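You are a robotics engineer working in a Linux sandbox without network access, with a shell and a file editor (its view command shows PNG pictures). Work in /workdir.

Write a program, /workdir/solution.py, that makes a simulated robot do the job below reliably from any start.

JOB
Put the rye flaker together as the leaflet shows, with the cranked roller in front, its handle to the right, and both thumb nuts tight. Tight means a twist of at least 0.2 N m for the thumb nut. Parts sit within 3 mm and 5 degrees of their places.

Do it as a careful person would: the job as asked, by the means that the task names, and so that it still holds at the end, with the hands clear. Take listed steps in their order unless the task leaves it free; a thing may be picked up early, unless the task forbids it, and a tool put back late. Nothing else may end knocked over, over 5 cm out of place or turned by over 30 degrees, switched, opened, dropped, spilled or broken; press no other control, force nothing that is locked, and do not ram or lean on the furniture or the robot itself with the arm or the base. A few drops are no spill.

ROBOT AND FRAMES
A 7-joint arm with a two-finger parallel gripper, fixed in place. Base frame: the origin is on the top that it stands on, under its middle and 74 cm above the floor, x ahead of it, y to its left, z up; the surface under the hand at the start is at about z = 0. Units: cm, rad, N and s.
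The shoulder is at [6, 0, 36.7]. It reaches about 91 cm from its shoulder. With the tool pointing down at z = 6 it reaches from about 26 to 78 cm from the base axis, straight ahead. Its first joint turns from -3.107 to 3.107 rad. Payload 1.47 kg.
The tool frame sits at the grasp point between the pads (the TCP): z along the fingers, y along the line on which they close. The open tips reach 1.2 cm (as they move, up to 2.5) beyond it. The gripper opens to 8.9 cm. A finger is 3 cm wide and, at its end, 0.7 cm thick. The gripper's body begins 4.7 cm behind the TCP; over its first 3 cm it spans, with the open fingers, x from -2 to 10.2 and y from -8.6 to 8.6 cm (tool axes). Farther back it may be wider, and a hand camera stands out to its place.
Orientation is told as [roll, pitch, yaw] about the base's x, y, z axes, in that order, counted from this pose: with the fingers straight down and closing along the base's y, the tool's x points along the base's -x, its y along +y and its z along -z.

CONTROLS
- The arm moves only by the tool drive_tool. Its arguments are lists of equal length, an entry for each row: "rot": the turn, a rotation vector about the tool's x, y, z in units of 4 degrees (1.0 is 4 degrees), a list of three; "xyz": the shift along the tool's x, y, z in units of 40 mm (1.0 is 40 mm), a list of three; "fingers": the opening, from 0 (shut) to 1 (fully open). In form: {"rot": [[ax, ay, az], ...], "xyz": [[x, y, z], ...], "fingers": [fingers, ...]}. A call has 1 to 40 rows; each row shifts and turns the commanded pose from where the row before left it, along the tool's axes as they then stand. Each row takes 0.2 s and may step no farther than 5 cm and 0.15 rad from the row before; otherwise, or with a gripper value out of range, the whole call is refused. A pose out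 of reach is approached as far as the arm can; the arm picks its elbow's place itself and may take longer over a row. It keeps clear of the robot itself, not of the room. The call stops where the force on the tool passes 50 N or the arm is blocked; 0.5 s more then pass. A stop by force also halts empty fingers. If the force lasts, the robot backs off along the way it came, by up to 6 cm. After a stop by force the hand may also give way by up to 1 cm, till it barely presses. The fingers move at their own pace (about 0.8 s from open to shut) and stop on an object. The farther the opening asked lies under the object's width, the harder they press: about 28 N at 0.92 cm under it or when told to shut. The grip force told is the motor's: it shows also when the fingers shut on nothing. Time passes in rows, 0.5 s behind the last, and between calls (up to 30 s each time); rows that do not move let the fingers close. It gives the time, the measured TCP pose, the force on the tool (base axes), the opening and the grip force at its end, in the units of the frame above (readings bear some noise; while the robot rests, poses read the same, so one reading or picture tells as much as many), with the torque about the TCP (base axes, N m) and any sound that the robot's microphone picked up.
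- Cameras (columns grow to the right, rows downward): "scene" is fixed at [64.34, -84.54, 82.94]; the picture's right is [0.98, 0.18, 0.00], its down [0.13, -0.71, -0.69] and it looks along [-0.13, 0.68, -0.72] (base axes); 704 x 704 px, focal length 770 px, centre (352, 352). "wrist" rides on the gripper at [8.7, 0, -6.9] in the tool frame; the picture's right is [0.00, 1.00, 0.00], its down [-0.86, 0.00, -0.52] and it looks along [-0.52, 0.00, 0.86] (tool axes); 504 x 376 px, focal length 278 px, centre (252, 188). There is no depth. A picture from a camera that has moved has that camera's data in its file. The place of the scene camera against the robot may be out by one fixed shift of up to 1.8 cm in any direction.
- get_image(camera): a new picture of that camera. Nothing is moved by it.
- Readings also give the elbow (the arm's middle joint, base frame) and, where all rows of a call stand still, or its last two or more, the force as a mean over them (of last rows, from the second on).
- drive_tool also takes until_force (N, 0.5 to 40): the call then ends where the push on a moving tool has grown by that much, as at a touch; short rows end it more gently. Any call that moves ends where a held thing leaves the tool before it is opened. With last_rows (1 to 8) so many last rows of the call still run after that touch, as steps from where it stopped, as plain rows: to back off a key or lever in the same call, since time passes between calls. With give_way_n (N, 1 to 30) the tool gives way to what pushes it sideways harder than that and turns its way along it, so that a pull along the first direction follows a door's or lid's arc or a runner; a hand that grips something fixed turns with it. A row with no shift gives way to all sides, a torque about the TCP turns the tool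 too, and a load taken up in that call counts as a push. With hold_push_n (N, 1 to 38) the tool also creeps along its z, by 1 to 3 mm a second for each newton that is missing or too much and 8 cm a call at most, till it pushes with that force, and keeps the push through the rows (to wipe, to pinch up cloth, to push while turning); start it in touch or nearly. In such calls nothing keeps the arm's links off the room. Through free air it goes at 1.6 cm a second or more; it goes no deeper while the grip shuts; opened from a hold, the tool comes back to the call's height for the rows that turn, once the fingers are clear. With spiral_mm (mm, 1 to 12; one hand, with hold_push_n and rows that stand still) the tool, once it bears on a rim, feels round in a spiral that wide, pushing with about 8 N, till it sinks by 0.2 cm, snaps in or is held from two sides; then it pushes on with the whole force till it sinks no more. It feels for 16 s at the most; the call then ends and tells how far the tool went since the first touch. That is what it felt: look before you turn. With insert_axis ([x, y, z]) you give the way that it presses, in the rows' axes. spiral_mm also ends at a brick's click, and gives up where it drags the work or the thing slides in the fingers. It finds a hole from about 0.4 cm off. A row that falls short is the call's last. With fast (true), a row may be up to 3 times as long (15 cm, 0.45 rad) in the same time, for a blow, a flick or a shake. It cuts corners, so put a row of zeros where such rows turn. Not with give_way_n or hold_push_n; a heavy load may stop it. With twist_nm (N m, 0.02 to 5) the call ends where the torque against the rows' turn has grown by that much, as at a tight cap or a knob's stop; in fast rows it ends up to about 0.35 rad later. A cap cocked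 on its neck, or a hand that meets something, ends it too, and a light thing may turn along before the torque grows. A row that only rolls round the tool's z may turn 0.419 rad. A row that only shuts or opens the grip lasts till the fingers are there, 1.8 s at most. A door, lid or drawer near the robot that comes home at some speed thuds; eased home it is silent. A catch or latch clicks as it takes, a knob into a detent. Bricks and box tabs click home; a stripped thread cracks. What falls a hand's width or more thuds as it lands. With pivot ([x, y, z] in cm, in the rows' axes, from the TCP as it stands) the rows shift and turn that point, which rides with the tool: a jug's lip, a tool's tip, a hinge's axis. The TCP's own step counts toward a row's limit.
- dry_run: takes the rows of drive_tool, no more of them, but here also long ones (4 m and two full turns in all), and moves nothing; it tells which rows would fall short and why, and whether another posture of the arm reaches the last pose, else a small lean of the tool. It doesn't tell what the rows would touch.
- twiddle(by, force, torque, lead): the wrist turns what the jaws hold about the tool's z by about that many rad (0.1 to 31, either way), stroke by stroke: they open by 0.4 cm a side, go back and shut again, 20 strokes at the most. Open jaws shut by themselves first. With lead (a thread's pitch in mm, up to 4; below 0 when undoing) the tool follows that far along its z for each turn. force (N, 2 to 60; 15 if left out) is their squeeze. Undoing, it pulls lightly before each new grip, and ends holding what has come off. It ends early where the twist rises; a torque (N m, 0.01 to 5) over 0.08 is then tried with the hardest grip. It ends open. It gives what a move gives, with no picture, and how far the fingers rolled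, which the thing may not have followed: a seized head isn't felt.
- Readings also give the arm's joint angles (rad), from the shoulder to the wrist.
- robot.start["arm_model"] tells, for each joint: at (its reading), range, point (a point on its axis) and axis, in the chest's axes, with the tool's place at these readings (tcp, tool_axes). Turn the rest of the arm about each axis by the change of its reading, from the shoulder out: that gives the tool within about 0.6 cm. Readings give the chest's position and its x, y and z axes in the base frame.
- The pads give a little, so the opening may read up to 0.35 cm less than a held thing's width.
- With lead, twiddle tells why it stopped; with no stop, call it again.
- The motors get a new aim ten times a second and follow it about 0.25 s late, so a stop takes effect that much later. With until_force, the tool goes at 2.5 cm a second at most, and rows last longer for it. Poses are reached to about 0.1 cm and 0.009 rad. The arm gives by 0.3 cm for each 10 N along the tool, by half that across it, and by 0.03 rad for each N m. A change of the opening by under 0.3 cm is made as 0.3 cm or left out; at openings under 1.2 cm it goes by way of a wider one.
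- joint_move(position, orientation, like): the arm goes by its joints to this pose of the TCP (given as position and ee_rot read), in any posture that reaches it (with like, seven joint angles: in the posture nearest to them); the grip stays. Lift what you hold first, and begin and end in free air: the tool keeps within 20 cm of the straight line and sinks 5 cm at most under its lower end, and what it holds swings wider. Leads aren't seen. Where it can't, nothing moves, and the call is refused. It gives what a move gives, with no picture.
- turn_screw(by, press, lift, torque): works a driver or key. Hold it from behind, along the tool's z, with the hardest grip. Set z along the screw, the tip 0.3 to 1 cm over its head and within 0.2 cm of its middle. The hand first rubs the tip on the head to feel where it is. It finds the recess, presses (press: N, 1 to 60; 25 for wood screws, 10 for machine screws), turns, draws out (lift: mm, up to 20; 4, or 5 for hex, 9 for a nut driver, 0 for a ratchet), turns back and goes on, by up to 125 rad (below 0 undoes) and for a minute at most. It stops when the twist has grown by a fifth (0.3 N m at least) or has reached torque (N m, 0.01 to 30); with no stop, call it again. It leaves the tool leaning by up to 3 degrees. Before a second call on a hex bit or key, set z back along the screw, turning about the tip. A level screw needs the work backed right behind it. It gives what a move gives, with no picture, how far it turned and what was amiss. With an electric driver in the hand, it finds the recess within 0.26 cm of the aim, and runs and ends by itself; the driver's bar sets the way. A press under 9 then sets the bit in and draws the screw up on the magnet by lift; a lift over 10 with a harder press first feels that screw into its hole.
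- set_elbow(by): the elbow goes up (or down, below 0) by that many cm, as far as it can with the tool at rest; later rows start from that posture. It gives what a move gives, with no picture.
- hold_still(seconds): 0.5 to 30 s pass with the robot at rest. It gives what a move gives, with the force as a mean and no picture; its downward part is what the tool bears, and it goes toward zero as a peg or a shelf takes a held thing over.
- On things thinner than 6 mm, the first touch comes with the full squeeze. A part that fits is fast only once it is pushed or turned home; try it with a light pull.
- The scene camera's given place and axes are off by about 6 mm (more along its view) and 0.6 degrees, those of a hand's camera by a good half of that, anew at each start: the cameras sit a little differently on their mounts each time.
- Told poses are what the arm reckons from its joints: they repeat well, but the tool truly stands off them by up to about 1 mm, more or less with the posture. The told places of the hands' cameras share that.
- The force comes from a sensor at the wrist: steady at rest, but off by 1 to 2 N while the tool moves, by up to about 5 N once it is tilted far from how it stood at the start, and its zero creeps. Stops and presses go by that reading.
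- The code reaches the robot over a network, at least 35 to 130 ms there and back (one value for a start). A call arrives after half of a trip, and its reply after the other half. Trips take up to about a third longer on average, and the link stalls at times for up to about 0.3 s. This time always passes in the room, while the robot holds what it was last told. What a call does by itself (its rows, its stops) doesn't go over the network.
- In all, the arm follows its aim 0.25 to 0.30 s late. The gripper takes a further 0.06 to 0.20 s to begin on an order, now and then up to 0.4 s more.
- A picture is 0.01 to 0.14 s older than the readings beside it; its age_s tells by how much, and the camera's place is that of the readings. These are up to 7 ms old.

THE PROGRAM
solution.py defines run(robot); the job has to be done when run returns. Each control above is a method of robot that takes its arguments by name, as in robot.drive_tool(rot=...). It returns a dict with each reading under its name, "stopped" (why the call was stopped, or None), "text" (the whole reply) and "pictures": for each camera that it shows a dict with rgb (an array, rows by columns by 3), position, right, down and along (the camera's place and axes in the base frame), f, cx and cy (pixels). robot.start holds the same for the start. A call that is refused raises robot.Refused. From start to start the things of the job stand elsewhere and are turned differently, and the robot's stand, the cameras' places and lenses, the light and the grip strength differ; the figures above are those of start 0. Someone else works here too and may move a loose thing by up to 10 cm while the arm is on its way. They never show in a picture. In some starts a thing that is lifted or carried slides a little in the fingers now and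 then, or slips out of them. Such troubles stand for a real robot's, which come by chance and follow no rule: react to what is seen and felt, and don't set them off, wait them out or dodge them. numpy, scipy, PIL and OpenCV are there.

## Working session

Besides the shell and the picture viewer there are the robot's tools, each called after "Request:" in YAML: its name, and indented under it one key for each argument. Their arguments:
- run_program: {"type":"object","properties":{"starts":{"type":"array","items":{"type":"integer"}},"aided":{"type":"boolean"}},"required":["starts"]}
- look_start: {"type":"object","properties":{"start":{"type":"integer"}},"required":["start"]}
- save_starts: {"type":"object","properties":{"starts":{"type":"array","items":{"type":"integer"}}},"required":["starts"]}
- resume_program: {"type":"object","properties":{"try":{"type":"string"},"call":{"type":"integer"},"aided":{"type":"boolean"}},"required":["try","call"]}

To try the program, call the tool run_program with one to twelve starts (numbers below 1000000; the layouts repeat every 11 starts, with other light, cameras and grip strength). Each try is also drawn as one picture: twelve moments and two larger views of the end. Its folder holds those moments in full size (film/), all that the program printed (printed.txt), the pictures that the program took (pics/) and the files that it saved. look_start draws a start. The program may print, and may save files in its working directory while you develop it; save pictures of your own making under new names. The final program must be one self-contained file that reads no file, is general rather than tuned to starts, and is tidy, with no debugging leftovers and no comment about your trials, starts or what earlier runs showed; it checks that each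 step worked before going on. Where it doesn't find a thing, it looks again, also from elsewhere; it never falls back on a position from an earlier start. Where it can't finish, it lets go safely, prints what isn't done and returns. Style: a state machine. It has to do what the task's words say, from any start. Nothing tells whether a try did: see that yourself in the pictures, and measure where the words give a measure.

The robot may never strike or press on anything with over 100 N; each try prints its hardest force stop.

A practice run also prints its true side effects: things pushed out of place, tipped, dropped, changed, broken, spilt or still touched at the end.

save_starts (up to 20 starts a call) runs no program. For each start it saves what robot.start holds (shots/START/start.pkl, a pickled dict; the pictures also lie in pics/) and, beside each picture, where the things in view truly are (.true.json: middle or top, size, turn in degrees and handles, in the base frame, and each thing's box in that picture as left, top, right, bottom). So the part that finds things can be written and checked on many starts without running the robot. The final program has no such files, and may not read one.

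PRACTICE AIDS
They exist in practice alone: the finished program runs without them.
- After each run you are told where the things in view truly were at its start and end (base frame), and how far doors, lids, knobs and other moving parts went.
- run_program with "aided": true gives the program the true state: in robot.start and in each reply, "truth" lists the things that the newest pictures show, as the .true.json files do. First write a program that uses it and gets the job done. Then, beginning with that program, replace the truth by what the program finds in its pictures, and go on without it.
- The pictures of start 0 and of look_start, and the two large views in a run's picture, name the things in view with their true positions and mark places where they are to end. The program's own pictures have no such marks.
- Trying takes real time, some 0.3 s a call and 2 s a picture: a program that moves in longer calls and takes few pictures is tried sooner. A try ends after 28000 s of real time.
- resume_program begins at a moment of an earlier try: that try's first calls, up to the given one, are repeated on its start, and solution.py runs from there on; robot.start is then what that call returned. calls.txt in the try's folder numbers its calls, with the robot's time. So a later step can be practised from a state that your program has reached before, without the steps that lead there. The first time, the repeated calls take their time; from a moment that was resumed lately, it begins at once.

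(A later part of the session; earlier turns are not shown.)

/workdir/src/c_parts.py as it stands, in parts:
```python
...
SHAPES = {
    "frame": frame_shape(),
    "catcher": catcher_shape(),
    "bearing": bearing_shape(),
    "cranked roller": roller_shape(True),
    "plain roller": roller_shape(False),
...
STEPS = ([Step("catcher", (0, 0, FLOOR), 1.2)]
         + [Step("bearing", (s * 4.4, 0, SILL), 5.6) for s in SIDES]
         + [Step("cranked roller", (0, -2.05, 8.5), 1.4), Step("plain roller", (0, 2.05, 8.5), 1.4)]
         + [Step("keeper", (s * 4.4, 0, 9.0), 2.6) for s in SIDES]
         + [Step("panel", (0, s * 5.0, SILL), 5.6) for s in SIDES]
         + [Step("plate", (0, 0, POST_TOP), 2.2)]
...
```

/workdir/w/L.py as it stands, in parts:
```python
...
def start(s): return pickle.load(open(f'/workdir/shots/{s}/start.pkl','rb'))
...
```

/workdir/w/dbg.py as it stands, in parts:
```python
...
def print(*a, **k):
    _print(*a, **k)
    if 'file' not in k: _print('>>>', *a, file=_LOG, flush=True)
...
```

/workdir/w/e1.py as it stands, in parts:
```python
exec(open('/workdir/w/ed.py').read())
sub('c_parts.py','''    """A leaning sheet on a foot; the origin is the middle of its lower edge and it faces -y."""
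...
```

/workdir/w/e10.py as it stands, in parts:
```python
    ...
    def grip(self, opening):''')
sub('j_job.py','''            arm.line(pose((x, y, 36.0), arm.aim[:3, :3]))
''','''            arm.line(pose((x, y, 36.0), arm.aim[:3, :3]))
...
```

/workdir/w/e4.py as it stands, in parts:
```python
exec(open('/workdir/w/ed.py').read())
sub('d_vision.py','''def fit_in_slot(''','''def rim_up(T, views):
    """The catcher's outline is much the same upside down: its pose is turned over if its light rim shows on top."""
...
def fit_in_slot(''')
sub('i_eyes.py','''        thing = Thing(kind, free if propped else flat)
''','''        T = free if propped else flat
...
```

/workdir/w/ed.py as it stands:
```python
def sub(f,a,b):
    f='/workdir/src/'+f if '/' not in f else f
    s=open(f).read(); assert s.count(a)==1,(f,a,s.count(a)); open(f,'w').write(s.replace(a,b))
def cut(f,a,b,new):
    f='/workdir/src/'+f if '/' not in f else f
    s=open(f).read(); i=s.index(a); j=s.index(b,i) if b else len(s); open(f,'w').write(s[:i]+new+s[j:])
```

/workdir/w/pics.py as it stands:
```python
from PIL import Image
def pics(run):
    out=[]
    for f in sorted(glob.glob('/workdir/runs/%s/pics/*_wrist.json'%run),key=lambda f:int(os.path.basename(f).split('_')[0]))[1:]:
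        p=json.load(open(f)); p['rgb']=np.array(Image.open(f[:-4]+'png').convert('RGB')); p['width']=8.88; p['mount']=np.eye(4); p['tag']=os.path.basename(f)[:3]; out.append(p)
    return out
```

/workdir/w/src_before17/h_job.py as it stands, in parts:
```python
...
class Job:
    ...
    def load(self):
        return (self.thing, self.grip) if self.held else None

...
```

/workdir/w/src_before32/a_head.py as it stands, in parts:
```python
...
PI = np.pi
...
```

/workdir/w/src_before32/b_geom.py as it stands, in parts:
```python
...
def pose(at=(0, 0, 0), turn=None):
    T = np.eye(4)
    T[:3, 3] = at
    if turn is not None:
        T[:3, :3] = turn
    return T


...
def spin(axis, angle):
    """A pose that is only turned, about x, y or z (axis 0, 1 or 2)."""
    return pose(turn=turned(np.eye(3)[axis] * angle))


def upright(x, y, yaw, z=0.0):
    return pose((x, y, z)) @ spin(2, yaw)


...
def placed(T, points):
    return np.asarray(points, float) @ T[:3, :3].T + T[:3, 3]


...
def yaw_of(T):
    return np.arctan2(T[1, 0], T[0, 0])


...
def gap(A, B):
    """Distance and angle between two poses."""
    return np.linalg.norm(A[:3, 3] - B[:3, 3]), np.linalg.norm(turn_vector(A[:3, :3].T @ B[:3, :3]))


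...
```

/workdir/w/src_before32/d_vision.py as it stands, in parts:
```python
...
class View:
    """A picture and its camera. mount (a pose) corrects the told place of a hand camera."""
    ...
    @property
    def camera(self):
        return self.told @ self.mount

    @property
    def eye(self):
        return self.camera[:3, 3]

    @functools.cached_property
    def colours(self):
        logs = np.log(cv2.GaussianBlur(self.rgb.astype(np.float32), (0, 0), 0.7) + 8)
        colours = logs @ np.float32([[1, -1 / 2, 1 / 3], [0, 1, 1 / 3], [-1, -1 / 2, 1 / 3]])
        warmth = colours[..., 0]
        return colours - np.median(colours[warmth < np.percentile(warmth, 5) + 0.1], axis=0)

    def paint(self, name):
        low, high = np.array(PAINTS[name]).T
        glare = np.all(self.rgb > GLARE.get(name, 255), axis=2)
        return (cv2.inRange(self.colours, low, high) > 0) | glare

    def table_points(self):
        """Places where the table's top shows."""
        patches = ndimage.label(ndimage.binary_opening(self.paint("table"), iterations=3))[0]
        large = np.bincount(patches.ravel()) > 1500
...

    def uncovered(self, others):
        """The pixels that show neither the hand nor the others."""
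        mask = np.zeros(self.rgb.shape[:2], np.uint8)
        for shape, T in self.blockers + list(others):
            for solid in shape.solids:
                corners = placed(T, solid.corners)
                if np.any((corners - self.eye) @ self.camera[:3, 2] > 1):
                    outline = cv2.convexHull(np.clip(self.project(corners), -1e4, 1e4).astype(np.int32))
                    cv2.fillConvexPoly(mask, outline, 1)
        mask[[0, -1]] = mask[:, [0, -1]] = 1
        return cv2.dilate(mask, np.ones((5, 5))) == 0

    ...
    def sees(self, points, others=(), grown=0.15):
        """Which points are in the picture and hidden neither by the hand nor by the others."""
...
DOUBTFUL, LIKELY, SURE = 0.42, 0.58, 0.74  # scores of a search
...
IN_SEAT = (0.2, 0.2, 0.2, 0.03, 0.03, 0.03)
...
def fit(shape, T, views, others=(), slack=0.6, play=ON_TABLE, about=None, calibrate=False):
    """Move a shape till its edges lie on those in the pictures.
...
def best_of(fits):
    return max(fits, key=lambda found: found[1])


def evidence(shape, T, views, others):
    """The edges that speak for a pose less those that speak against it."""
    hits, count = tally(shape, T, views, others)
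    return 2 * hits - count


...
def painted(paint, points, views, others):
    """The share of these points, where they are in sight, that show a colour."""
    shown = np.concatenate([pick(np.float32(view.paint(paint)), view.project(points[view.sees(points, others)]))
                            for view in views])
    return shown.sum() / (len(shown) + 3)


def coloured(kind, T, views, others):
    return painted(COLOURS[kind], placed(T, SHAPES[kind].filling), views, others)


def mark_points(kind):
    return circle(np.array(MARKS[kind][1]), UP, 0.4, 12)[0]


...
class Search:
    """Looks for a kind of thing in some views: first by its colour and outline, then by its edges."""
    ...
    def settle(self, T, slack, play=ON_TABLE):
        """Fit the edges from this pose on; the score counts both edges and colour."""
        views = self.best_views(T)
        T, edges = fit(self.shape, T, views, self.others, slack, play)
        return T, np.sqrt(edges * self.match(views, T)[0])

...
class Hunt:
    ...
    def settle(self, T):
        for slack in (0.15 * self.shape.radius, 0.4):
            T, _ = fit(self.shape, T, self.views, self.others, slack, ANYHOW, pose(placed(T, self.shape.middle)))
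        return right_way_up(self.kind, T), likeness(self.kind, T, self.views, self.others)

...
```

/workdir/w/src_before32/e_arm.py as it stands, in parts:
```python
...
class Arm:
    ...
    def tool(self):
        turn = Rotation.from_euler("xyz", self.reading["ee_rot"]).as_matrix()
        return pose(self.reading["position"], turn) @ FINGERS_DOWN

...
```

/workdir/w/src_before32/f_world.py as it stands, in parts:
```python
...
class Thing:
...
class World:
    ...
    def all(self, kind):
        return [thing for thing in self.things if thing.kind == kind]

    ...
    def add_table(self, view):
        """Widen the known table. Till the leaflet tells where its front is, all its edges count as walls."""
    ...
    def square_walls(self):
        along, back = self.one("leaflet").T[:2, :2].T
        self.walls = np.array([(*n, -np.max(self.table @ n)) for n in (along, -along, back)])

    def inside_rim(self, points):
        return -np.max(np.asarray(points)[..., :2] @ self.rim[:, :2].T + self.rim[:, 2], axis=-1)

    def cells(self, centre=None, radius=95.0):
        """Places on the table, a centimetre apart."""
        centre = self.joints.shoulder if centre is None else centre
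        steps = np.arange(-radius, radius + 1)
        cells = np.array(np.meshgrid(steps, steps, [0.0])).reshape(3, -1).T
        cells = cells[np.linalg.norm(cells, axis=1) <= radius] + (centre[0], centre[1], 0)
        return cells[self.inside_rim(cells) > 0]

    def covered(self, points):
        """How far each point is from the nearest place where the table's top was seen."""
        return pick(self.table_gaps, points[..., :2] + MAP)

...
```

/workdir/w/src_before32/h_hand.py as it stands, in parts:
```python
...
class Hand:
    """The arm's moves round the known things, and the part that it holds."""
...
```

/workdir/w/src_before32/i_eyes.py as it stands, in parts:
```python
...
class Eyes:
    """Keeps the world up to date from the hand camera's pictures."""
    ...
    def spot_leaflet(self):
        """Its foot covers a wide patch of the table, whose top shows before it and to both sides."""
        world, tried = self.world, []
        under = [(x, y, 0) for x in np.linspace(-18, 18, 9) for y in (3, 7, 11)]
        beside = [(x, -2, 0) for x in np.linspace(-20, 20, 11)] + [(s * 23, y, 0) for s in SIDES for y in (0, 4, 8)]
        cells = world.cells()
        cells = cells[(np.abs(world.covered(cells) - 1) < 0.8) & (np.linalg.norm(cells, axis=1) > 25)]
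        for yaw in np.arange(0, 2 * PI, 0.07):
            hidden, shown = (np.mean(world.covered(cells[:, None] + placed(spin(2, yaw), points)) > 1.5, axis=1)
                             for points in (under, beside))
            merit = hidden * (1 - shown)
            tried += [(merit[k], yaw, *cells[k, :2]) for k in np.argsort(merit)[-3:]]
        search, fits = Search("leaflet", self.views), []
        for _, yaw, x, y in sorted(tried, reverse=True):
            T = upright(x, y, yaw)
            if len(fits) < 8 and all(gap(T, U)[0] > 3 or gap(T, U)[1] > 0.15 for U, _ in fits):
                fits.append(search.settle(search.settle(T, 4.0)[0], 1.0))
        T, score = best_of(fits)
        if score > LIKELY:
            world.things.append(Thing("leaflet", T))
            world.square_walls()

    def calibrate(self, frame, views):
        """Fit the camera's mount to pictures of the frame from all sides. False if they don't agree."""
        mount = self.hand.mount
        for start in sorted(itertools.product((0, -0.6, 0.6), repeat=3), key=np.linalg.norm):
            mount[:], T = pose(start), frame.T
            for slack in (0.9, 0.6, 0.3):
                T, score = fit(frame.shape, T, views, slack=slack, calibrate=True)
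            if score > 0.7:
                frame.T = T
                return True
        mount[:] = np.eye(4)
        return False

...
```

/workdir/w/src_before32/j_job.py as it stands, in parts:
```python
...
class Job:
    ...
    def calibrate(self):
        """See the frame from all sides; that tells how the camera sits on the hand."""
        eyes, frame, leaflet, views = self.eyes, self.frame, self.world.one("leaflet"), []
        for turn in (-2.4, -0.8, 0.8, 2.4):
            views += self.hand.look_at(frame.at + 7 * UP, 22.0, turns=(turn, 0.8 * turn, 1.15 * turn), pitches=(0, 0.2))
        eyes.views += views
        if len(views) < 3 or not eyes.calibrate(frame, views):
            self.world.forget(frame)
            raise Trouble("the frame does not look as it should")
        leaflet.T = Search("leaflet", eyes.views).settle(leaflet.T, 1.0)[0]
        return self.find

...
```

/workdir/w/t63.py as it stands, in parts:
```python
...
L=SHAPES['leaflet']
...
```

```bash
cd /workdir && cat > w/e2.py <<'E'
exec(open('/workdir/w/ed.py').read())
sub('d_vision.py','''    def uncovered(self, others):''','''    @functools.cached_property
    def silhouette(self):
        """The same view with no edges in it but those of the table's colour."""
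        view = copy.copy(self)
        view.tones = cv2.GaussianBlur(np.float32(self.paint("table")), (0, 0), 1.0)[..., None]
        return view

    def uncovered(self, others):''')
cut('i_eyes.py','''        for yaw in np.arange(0, 2 * PI, 0.07):
            hidden, shown''','''    def calibrate(self''','''        for yaw in np.arange(0, 2 * PI, 0.07):
            foot, around = (cells[:, None] + placed(spin(2, yaw), points) for points in (under, beside))
            hidden = (world.covered(foot) > 1.5) & (world.inside_rim(foot) > 0)
            merit = hidden.mean(1) * (world.covered(around) < 1.5).mean(1)
            tried += [(merit[k], yaw, *cells[k, :2]) for k in np.argsort(merit)[-3:]]
        for _, yaw, x, y in sorted(tried, reverse=True):
            T = upright(x, y, yaw)
            if len(starts) < 8 and all(gap(T, U)[0] > 3 or gap(T, U)[1] > 0.15 for U in starts):
                starts.append(T)
        T, _ = self.fit_leaflet(starts)
        T, score = self.fit_leaflet([T @ pose((x, y, 0)) for x in (0, -4, 4) for y in (0, -2.5)])
        if score > DOUBTFUL:
            world.things.append(Thing("leaflet", T))
            world.square_walls()

    def fit_leaflet(self, starts):
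        """The best fit of its lower edges from these poses on; the score counts both edges and colour."""
        shape, outlines = SHAPES["leaflet"], [view.silhouette for view in self.views]
        fits = [fit(shape, fit(shape, T, outlines, slack=5.0)[0], outlines, slack=2.0) for T in starts]
        return best_of((T, np.sqrt(edges * coloured("leaflet", T, self.views, ()))) for T, edges in fits)

''')
sub('i_eyes.py','''        world, tried = self.world, []
        under''','''        world, tried, starts = self.world, [], []
        under''')
sub('j_job.py','''Search("leaflet", eyes.views).settle(leaflet.T, 1.0)[0]''','''eyes.fit_leaflet([leaflet.T])[0]''')
E
python3 w/e2.py; cat w/ed.py; cat > w/t64.py <<'E'
exec(open('/workdir/w/L.py').read()); exec(open('/workdir/w/pics.py').read())
import multiprocessing as mp
_f=Eyes.fit_leaflet
def f(self,s):
    r=_f(self,s); self.sc=getattr(self,'sc',[])+[r[1]]; return r
Eyes.fit_leaflet=f
def one(run):
    if run=='032_start48': P=pics(run)[:10]; st=start(48); C=[]
    else:
        sh=load(run+'/'); st=pickle.load(open('/workdir/runs/%s/start.pkl'%run,'rb'))
        P=list(itertools.takewhile(lambda p:p['state']=='survey',sh)); C=[p for p in sh if p['state']=='calibrate']
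    class R: start=st
    H=Hand(R); E=Eyes(H); W=H.world; W.add_table(View(st['pictures']['scene']))
    for p in P: v=view(p); v.mount=H.mount; E.views.append(v); W.add_table(v)
    t=time.time(); E.spot_leaflet(); t=time.time()-t; T=W.one('leaflet').T
    if C: H.mount[:]=sh[-1]['mount']; E.views+=[view(p) for p in C]
    U=E.fit_leaflet([T])[0]
    return '%-14s %s %4d -> %s %4d %s %.1fs'%(run,T[:2,3],np.degrees(yaw_of(T)),U[:2,3],np.degrees(yaw_of(U)),np.array(E.sc),t)
runs=['032_start48']+[os.path.basename(os.path.dirname(f)) for f in sorted(glob.glob('runs/02[2-7]*/shots.pkl')+glob.glob('runs/03*/shots.pkl'))]
with mp.Pool(2) as p:
    R=p.map(one,runs)
for r in sorted(R,key=lambda r:int(r.split()[0].split('start')[1])%11): print(r)
E
time python3 w/t64.py
```

```text
def sub(f,a,b):
    f='/workdir/src/'+f if '/' not in f else f
    s=open(f).read(); assert s.count(a)==1,(f,a,s.count(a)); open(f,'w').write(s.replace(a,b))
def cut(f,a,b,new):
    f='/workdir/src/'+f if '/' not in f else f
    s=open(f).read(); i=s.index(a); j=s.index(b,i) if b else len(s); open(f,'w').write(s[:i]+new+s[j:])
024_start33    [64.02  0.32]  -45 -> [64.24  0.86]  -45 [0.63 0.63 0.58] 2.2s
030_start44    [63.35  0.21]  -45 -> [64.45  0.72]  -44 [0.67 0.67 0.57] 2.2s
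031_start0     [63.92  0.66]  -45 -> [64.14  0.87]  -45 [0.73 0.73 0.67] 2.1s
023_start23    [ 42.18 -41.85]  179 -> [ 41.97 -41.48]  179 [0.77 0.77 0.78] 2.1s
024_start34    [ 41.71 -41.65]  179 -> [ 41.96 -41.39]  179 [0.68 0.68 0.78] 2.3s
030_start45    [ 42.25 -41.79]  179 -> [ 41.82 -41.35]  179 [0.74 0.74 0.74] 2.2s
031_start1     [ 41.78 -41.14]  179 -> [ 41.92 -41.43]  179 [0.62 0.62 0.66] 2.4s
023_start13    [ 61.97 -10.5 ] -135 -> [ 62.25 -10.71] -134 [0.66 0.67 0.63] 2.1s
024_start35    [ 61.84 -11.18] -134 -> [ 62.11 -10.8 ] -134 [0.53 0.54 0.62] 2.5s
030_start46    [ 61.24 -10.57] -135 -> [ 62.06 -10.75] -135 [0.55 0.56 0.62] 2.8s
031_start2     [ 61.84 -10.99] -135 -> [ 62.02 -10.86] -135 [0.7  0.71 0.69] 3.9s
027_start36    [51.14 30.29]  -90 -> [51.16 29.58]  -90 [0.66 0.66 0.7 ] 2.4s
030_start47    [51.61 29.92]  -90 -> [51.2  29.53]  -90 [0.72 0.72 0.65] 2.4s
031_start3     [51.17 30.36]  -90 -> [51.33 29.83]  -89 [0.74 0.74 0.72] 3.8s
032_start48    [63.81 -7.15] -133 -> [63.53 -8.31] -131 [0.56 0.56 0.48] 3.0s
023_start1027  [63.92 -7.4 ] -133 -> [63.84 -7.72] -133 [0.79 0.79 0.72] 2.6s
027_start37    [63.55 -7.79] -133 -> [63.5  -7.74] -133 [0.81 0.81 0.66] 2.6s
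031_start4     [64.52 -7.13] -133 -> [63.97 -7.76] -133 [0.54 0.56 0.64] 4.0s
027_start38    [ 33.75 -49.58] -177 -> [ 34.48 -50.37] -177 [0.61 0.61 0.63] 2.7s
031_start5     [ 34.61 -49.99] -178 -> [ 34.41 -50.42] -177 [0.6  0.62 0.59] 2.8s
023_start1007  [ 39.03 -51.47] -179 -> [ 38.92 -51.42] -179 [0.73 0.74 0.81] 2.1s
027_start39    [ 38.8  -51.15] -179 -> [ 39.05 -51.61] -179 [0.66 0.66 0.69] 2.7s
031_start6     [ 38.86 -51.01] -179 -> [ 38.91 -51.31] -179 [0.81 0.81 0.67] 3.1s
027_start40    [ 50.15 -49.42]  178 -> [ 50.62 -49.54]  178 [0.62 0.62 0.75] 2.1s
031_start7     [ 50.24 -49.35]  178 -> [ 50.24 -49.71]  178 [0.69 0.7  0.77] 2.5s
024_start30    [ 37.91 -49.18]  177 -> [ 37.4  -49.66]  177 [0.71 0.71 0.69] 2.8s
030_start41    [ 38.23 -49.  ]  177 -> [ 37.23 -49.62]  177 [0.58 0.58 0.66] 2.6s
031_start8     [ 37.16 -49.26]  177 -> [ 37.4  -49.55]  177 [0.63 0.64 0.67] 2.6s
024_start31    [75.39 -4.53]  -46 -> [75.54 -4.76]  -46 [0.62 0.62 0.76] 2.4s
030_start42    [75.5  -4.69]  -46 -> [75.5  -4.79]  -46 [0.81 0.81 0.8 ] 2.1s
031_start9     [75.2  -4.77]  -46 -> [75.68 -4.82]  -46 [0.61 0.61 0.72] 2.1s
024_start32    [53.33 -3.94] -134 -> [53.63 -4.62] -135 [0.68 0.68 0.76] 1.8s
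027_start43    [53.52 -3.8 ] -135 -> [53.65 -4.48] -134 [0.74 0.74 0.68] 2.5s
031_start10    [54.24 -3.85] -134 -> [53.56 -4.59] -135 [0.62 0.62 0.69] 2.5s
real	1m4.198s
user	1m55.:00s
sys	0m2.247s
```

```bash
cd /workdir && python3 w/show.py 031_start3 21,22,23,24,26,27 1.0 raw; grep -n "in_seat catcher" runs/031_start3/log.txt; sed -n 275,330p runs/031_start3/log.txt | grep -vE "drive|joint" | cut -c1-160
```

```text
326:    in_seat catcher True ERR [-0.18  0.06 -0.15] -179.8 tilt 0.1/0
113 picture 28
    fit catcher score 0.70 d [ 0.03 -0.    0.01] r [ 0.03 -0.26 -0.06]
== carry catcher catcher
== align catcher catcher
119 picture 29
    fit None score 0.59 d [ 0. -0.  0.] r [-0.01  0.03 -0.03]
    fit None score 0.50 d [ 0.06  0.04 -0.14] r [0.02 1.87 0.27]
    fit None score 0.59 d [ 0. -0.  0.] r [-0.    0.02 -0.01]
    fit None score 0.50 d [ 0.06  0.04 -0.15] r [0.02 1.92 0.27]
    hold  ERR [-0.14 -1.99 -0.06] -179.7 tilt 0.0/0
    fit frame score 0.00 d [0. 0. 0.] r [0. 0. 0.]
    frame True [39.34 31.62 -0.05] -105.76 ERR [-0.05  0.06 -0.05] 0.2 tilt 0.1/0
121 picture 30
    fit None score 0.60 d [ 0. -0. -0.] r [-0.01  0.03 -0.04]
    fit None score 0.49 d [ 0.07  0.04 -0.15] r [0.03 1.86 0.34]
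    fit None score 0.60 d [ 0. -0. -0.] r [-0.    0.01 -0.01]
    fit None score 0.46 d [ 0.08  0.04 -0.15] r [0.04 1.83 0.36]
    hold  ERR [-0.19 -1.96 -0.06] -179.7 tilt 0.0/0
    fit frame score 0.99 d [-0.16 -0.01 -0.01] r [ 0.02 -0.    0.04]
    frame True [39.34 31.62 -0.05] -105.76 ERR [-0.05  0.06 -0.05] 0.2 tilt 0.1/0
== slide catcher catcher
== push catcher catcher
== check catcher catcher
135 picture 31
    fit frame score 0.87 d [-0.07 -0.01  0.  ] r [ 0.01 -0.01 -0.03]
    frame True [39.35 31.69 -0.05] -105.8 ERR [-0.12  0.04 -0.05] 0.2 tilt 0.1/0
    fit catcher score 0.53 d [ 0.01 -0.11  0.  ] r [0.37 0.02 0.2 ]
    fit catcher score 0.56 d [ 0.01 -0.12  0.03] r [0.21 0.02 0.33]
    fit catcher score 0.56 d [0.02 0.09 0.02] r [-0.41  0.04  0.35]
    fit catcher score 0.56 d [0.03 0.08 0.11] r [0.5  0.02 0.4 ]
    fit catcher score 0.48 d [ 0.02  0.08 -0.01] r [-0.05  0.06  0.33]
    in_seat catcher True ERR [-0.18  0.06 -0.15] -179.8 tilt 0.1/0
== plan bearing catcher
    grip tilt 0 w 1.6 cost 0.00 park False at [43.34 17.54 -0.03]
== reach bearing bearing
```

View /workdir/w/a.png

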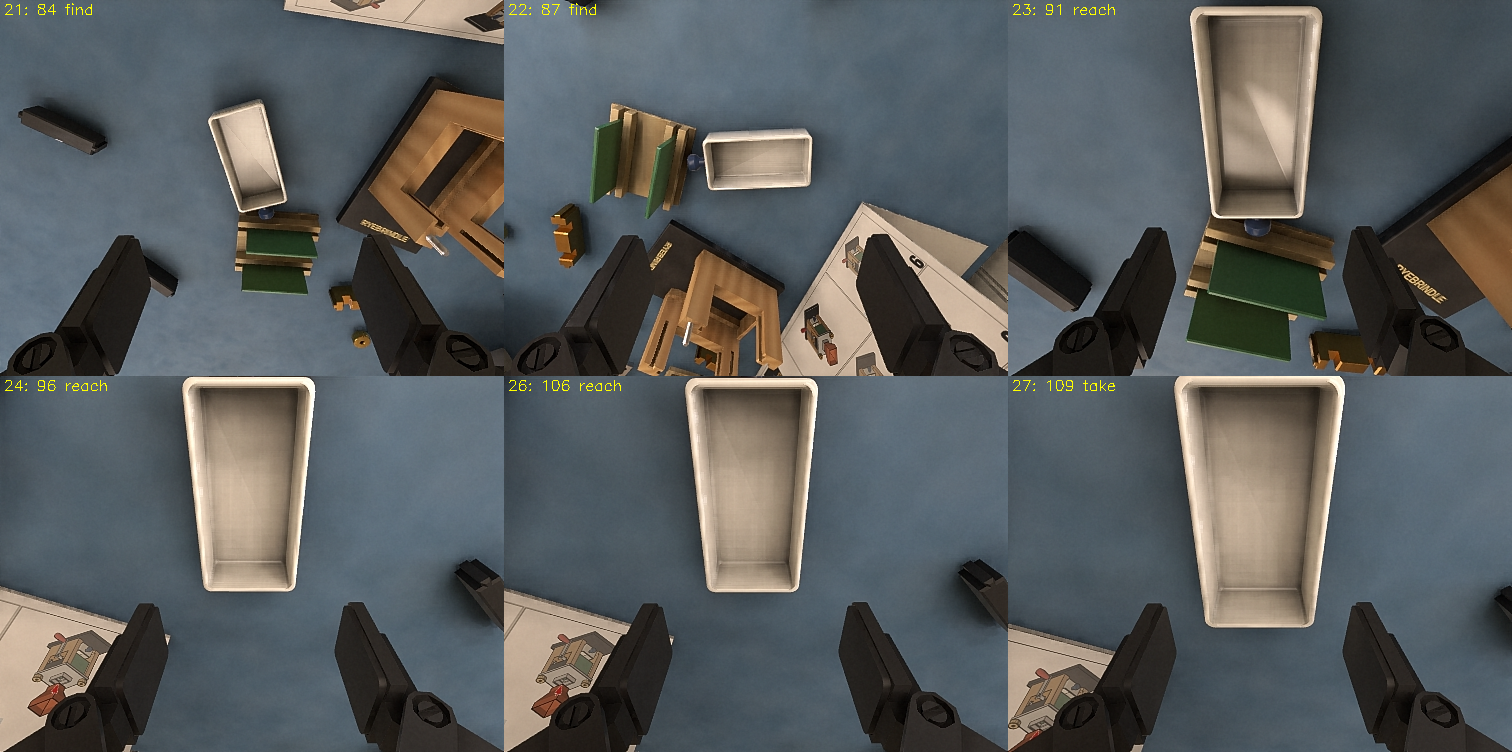

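```bash
cd /workdir && cat > w/t65.py <<'E'
exec(open('/workdir/w/L.py').read())
import multiprocessing as mp
S=SHAPES['catcher']
def one(run):
    out=[]
    try: sh=load(run+'/')
    except Exception: return out
    for i,p in enumerate(sh):
        if p['state'] not in ('reach','check') or p['cam']!='wrist' or p.get('held'): continue
        c=[T for k,T in p['things'] if k=='catcher']
        if not c or c[0][2,2]<0.9: continue
        v=view(p); T=c[0]
        if np.linalg.norm(v.tool[:3,3]-T[:3,3])>(14 if p['state']=='reach' else 25): continue
        F=[U for k,U in p['things'] if k=='frame'][0]
        seated=np.linalg.norm((F[:3,3]-T[:3,3])[:2])<1
        if seated and any(k=='bearing' and U[2,3]>5 for k,U in p['things']): continue
        O=[(SHAPES[k],U) for k,U in p['things'] if k!='catcher']
        T,sc=fit(S,T,[v],O,0.5)
        if sc<0.45: continue
        R=T@spin(2,PI)
        e=[evidence(S,U,[v],O) for U in (T,R)]; b=[painted('blue',placed(U,mark_points('catcher')),[v],O) for U in (T,R)]
        out.append((e[0]-e[1],b[0],b[1],run,i,p['state'],seated))
    return out
runs=[os.path.basename(os.path.dirname(f)) for f in sorted(glob.glob('runs/02[2-9]*/shots.pkl')+glob.glob('runs/03*/shots.pkl'))]
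with mp.Pool(2) as p: R=sum(p.map(one,runs),[])
print(len(R))
for r in sorted(R): print('%5.0f b %.2f %.2f %s %d %s %d'%r,end=' | ')
E
time python3 w/t65.py
```

```text
61
  -54 b 0.00 0.00 030_start44 16 reach 0 |   -32 b 0.00 0.00 031_start3 24 reach 0 |   -32 b 0.00 0.00 031_start3 26 reach 0 |    -7 b 0.73 0.00 031_start4 16 reach 0 |    -6 b 0.52 0.00 024_start34 19 reach 0 |    -6 b 0.00 0.00 031_start3 25 reach 0 |    -3 b 0.00 0.00 031_start3 23 reach 0 |     0 b 0.73 0.00 027_start37 18 reach 0 |     0 b 0.69 0.00 030_start47 41 reach 0 |     1 b 0.70 0.00 031_start4 24 reach 0 |     3 b 0.80 0.00 027_start36 15 reach 0 |     3 b 0.80 0.00 031_start3 15 reach 0 |     4 b 0.42 0.00 031_start0 21 reach 0 |     5 b 0.53 0.00 030_start41 25 reach 0 |     6 b 0.47 0.00 031_start8 21 reach 0 |     6 b 0.53 0.00 030_start46 14 reach 0 |     6 b 0.64 0.00 031_start8 30 reach 0 |     8 b 0.53 0.00 024_start33 16 reach 0 |     8 b 0.80 0.00 027_start38 29 reach 0 |     9 b 0.64 0.00 027_start43 19 reach 0 |    10 b 0.55 0.00 031_start10 19 reach 0 |    10 b 0.56 0.00 031_start0 27 reach 0 |    12 b 0.47 0.00 030_start44 21 reach 0 |    13 b 0.53 0.00 031_start9 13 reach 0 |    14 b 0.80 0.00 027_start40 21 reach 0 |    15 b 0.62 0.00 031_start5 21 reach 0 |    15 b 0.80 0.00 024_start31 13 reach 0 |    16 b 0.78 0.00 030_start45 32 reach 0 |    16 b 0.61 0.00 030_start45 19 reach 0 |    18 b 0.79 0.00 031_start6 21 reach 0 |    18 b 0.78 0.00 027_start43 15 reach 0 |    21 b 0.80 0.00 031_start1 23 reach 0 |    22 b 0.00 0.00 027_start39 17 reach 0 |    22 b 0.80 0.00 024_start35 14 reach 0 |    23 b 0.72 0.00 031_start2 14 reach 0 |    24 b 0.80 0.00 031_start7 21 reach 0 |    25 b 0.76 0.00 031_start1 31 reach 0 |    25 b 0.70 0.00 030_start42 15 reach 0 |    25 b 0.80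 0.00 030_start41 17 reach 0 |    26 b 0.00 0.00 031_start6 17 reach 0 |    27 b 0.80 0.00 031_start8 17 reach 0 |    27 b 0.80 0.00 027_start38 17 reach 0 |    28 b 0.80 0.00 024_start32 12 reach 0 |    28 b 0.70 0.00 031_start1 43 reach 0 |    29 b 0.80 0.00 027_start39 21 reach 0 |    30 b 0.69 0.00 031_start10 15 reach 0 |    31 b 0.80 0.00 024_start30 19 reach 0 |    32 b 0.80 0.00 031_start2 22 reach 0 |    33 b 0.00 0.00 031_start7 17 reach 0 |    33 b 0.00 0.00 027_start40 17 reach 0 |    34 b 0.80 0.00 030_start45 15 reach 0 |    34 b 0.80 0.00 031_start1 39 reach 0 |    36 b 0.80 0.00 031_start5 17 reach 0 |    36 b 0.43 0.00 023_start13 255 reach 0 |    39 b 0.75 0.00 031_start1 15 reach 0 |    45 b 0.00 0.00 024_start33 12 reach 0 |    46 b 0.00 0.00 027_start38 25 reach 0 |    48 b 0.80 0.00 024_start34 15 reach 0 |    49 b 0.80 0.00 024_start30 15 reach 0 |    53 b 0.00 0.00 030_start44 17 reach 0 |    53 b 0.00 0.00 031_start0 14 reach 0 | 
real	0m8.742s
user	0m13.426s
sys	0m2.192s
```

```bash
cd /workdir && cat > w/t66.py <<'E'
exec(open('/workdir/w/L.py').read())
import multiprocessing as mp
S=SHAPES['catcher']
def one(run):
    out=[]
    try: sh=load(run+'/')
    except Exception: return out
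    c=[i for i,p in enumerate(sh) if p['state']=='check'][:1]+[i for i,p in enumerate(sh) if p['state']=='inspect']
    for i in c:
        p=sh[i]; v=view(p)
        F=[U for k,U in p['things'] if k=='frame'][0]; T=F@pose(STEPS[0].seat)
        O=[(SHAPES[k],U) for k,U in p['things'] if k!='catcher']
        if p['state']=='inspect': continue
        T,sc=fit(S,T,[v],O,0.3,IN_SEAT)
        R=T@spin(2,PI)
        e=[evidence(S,U,[v],O) for U in (T,R)]; b=[painted('blue',placed(U,mark_points('catcher')),[v],O) for U in (T,R)]
        out.append((e[0]-e[1],b[0],b[1],run,sc,v.sees(placed(T,mark_points('catcher')),O).sum()))
    return out
runs=[os.path.basename(os.path.dirname(f)) for f in sorted(glob.glob('runs/02[2-7]*/shots.pkl')+glob.glob('runs/03*/shots.pkl'))]
with mp.Pool(2) as p: R=sum(p.map(one,runs),[])
print(len(R))
for r in sorted(R): print('%5.0f b %.2f %.2f %s %.2f %d'%r,end=' | ')
E
time python3 w/t66.py
```

```text
28
  -18 b 0.00 0.00 031_start3 0.53 12 |    -7 b 0.67 0.00 027_start38 0.43 12 |    -3 b 0.80 0.00 030_start41 0.57 12 |    -2 b 0.78 0.00 030_start44 0.63 12 |    -2 b 0.77 0.00 024_start35 0.56 12 |    -1 b 0.80 0.00 027_start40 0.58 12 |    -0 b 0.80 0.00 031_start9 0.69 12 |     1 b 0.71 0.00 030_start46 0.67 12 |     1 b 0.77 0.00 031_start0 0.74 12 |     2 b 0.73 0.00 031_start2 0.72 12 |     2 b 0.77 0.00 031_start6 0.62 12 |     2 b 0.80 0.00 031_start8 0.69 12 |     6 b 0.79 0.00 024_start33 0.75 12 |     6 b 0.80 0.00 031_start5 0.63 12 |     7 b 0.80 0.00 027_start43 0.61 12 |     9 b 0.80 0.00 030_start47 0.69 12 |    10 b 0.80 0.00 031_start7 0.74 12 |    11 b 0.80 0.00 027_start36 0.55 12 |    12 b 0.80 0.00 024_start30 0.68 12 |    12 b 0.80 0.00 030_start42 0.77 12 |    13 b 0.74 0.00 031_start4 0.91 12 |    13 b 0.75 0.00 027_start37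 0.73 12 |    14 b 0.80 0.00 027_start39 0.74 12 |    15 b 0.80 0.00 031_start1 0.69 12 |    16 b 0.80 0.00 031_start10 0.78 12 |    17 b 0.80 0.00 030_start45 0.57 12 |    17 b 0.80 0.00 024_start34 0.74 12 |    18 b 0.80 0.00 024_start31 0.77 12 | 
real	0m3.196s
user	0m3.215s
sys	0m2.086s
```

```bash
cd /workdir && grep -n -B12 "picture 16$" runs/030_start44/log.txt | grep -E "among|measure|==" | cut -c1-150; grep -n "among catcher" runs/030_start44/log.txt | head -4;  grep -n -A3 "picture 1[67]$" runs/030_start44/log.txt | cut -c1-150; awk '/picture 57$/,/picture 66$/' runs/031_start6/log.txt | grep -vE "drive|joint" | cut -c1-170; python3 w/show.py 031_start6 58,59,61,62 1.5
```

```text
181-    among catcher 0.64 [ 19.83 -14.25   0.  ] up 1.00
182-    measure catcher True [ 0.62 -3.09  0.  ] 179.7 
183-== plan catcher catcher
185-== reach catcher catcher
152:    among catcher 0.78 [21.76 -6.52  0.03] up 1.00
170:    among catcher 0.67 [ 19.21 -11.16  -0.  ] up 1.00
181:    among catcher 0.64 [ 19.83 -14.25   0.  ] up 1.00
191:    among catcher 0.72 [ 19.89 -14.25   0.01] up 1.00
190:61 picture 16
191-    among catcher 0.72 [ 19.89 -14.25   0.01] up 1.00
192-    measure catcher True [ 0.06 -0.    0.  ] 179.9 
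193-== plan catcher catcher
--
201:66 picture 17
202-    among catcher 0.70 [ 19.89 -14.25   0.  ] up 1.00
203-    measure catcher True [0. 0. 0.] 0.0 
204-== take catcher catcher
244 picture 57
    measure rest True [ 0.02  0.03 -0.03] 0.1 ERR [ 0.08 -0.04 -0.02] -0.4 tilt 0.0/0
    fit cranked roller score 0.42 d [-0.01 -0.02  0.05] r [ 1.09 -2.19 -1.  ]
    fit cranked roller score 0.36 d [-0.01  0.02 -0.  ] r [-0.  0. -0.]
    measure cranked roller False [ 0.04  0.02 -0.04] 0.1 ERR [-0.22  0.4  -0.66] 5.5 tilt 0.0/10
>>> trouble: the cranked roller is not where it was
== recover cranked roller cranked roller
== plan cranked roller cranked roller
    grip tilt 0 w 3.0 cost 0.30 park False at [ 13.18 -35.01   7.81]
== find cranked roller cranked roller
248 picture 58
251 picture 59
254 picture 60
    among rest 0.69 [ 13.87 -38.84   0.  ] up 1.00
    fit cranked roller score 0.45 d [-0.15 -0.11  0.14] r [-4.34 -2.9   0.34]
    fit cranked roller score 0.41 d [-0.16 -0.06  0.01] r [-0.   -0.   -0.09]
    fit plain roller score 0.81 d [-0.05  0.03 -0.14] r [ 0.    0.06 -0.4 ]
    fit plain roller score 0.79 d [-0.05  0.03 -0.02] r [-0.    0.   -0.01]
    fit plain roller score 0.81 d [ 0.05 -0.03 -0.14] r [-0.   -0.06 -0.4 ]
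    fit plain roller score 0.79 d [ 0.05 -0.03 -0.02] r [ 0.   -0.   -0.01]
    leaflet [ 38.71 -51.41] -179 | frame [ 38.21 -35.16] -174 | holder [ 52.51 -35.32] 0 | panel [ 52.51 -32.59] 0 | panel [ 52.48 -38.09] -179 | plate [ 14.21 -19.44] 32
!! truth 58 61 {(10.0, -35.3, 6.1): (-173.0, 10)} known [(array([ 10.3 , -35.63,   5.44]), 0)]
== plan cranked roller cranked roller
    grip tilt 0 w 4.0 cost 0.00 park False at [ 13.18 -34.99   7.81]
== reach cranked roller cranked roller
257 picture 61
    among rest 0.49 [ 13.87 -39.29  -0.  ] up 1.00
    measure rest True [-0.02  0.03  0.01] 0.1 ERR [ 0.05 -0.02 -0.01] -0.5 tilt 0.0/0
    fit cranked roller score 0.44 d [-0.19 -0.25  0.06] r [-1.74 -1.68  0.11]
    fit cranked roller score 0.30 d [-0.03 -0.    0.  ] r [-0.   -0.   -0.05]
    measure cranked roller False [0.12 0.32 0.06] 2.4 ERR [-0.36  0.04 -0.49] 5.5 tilt 2.4/10
>>> trouble: the cranked roller is not where it was
== recover cranked roller cranked roller
== plan cranked roller cranked roller
    grip tilt 2 w 4.0 cost 0.00 park False at [ 13.3  -34.67   7.88]
== find cranked roller cranked roller
262 picture 62
265 picture 63
268 picture 64
    among rest 0.67 [ 13.87 -38.79   0.03] up 1.00
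271 picture 65
274 picture 66
```

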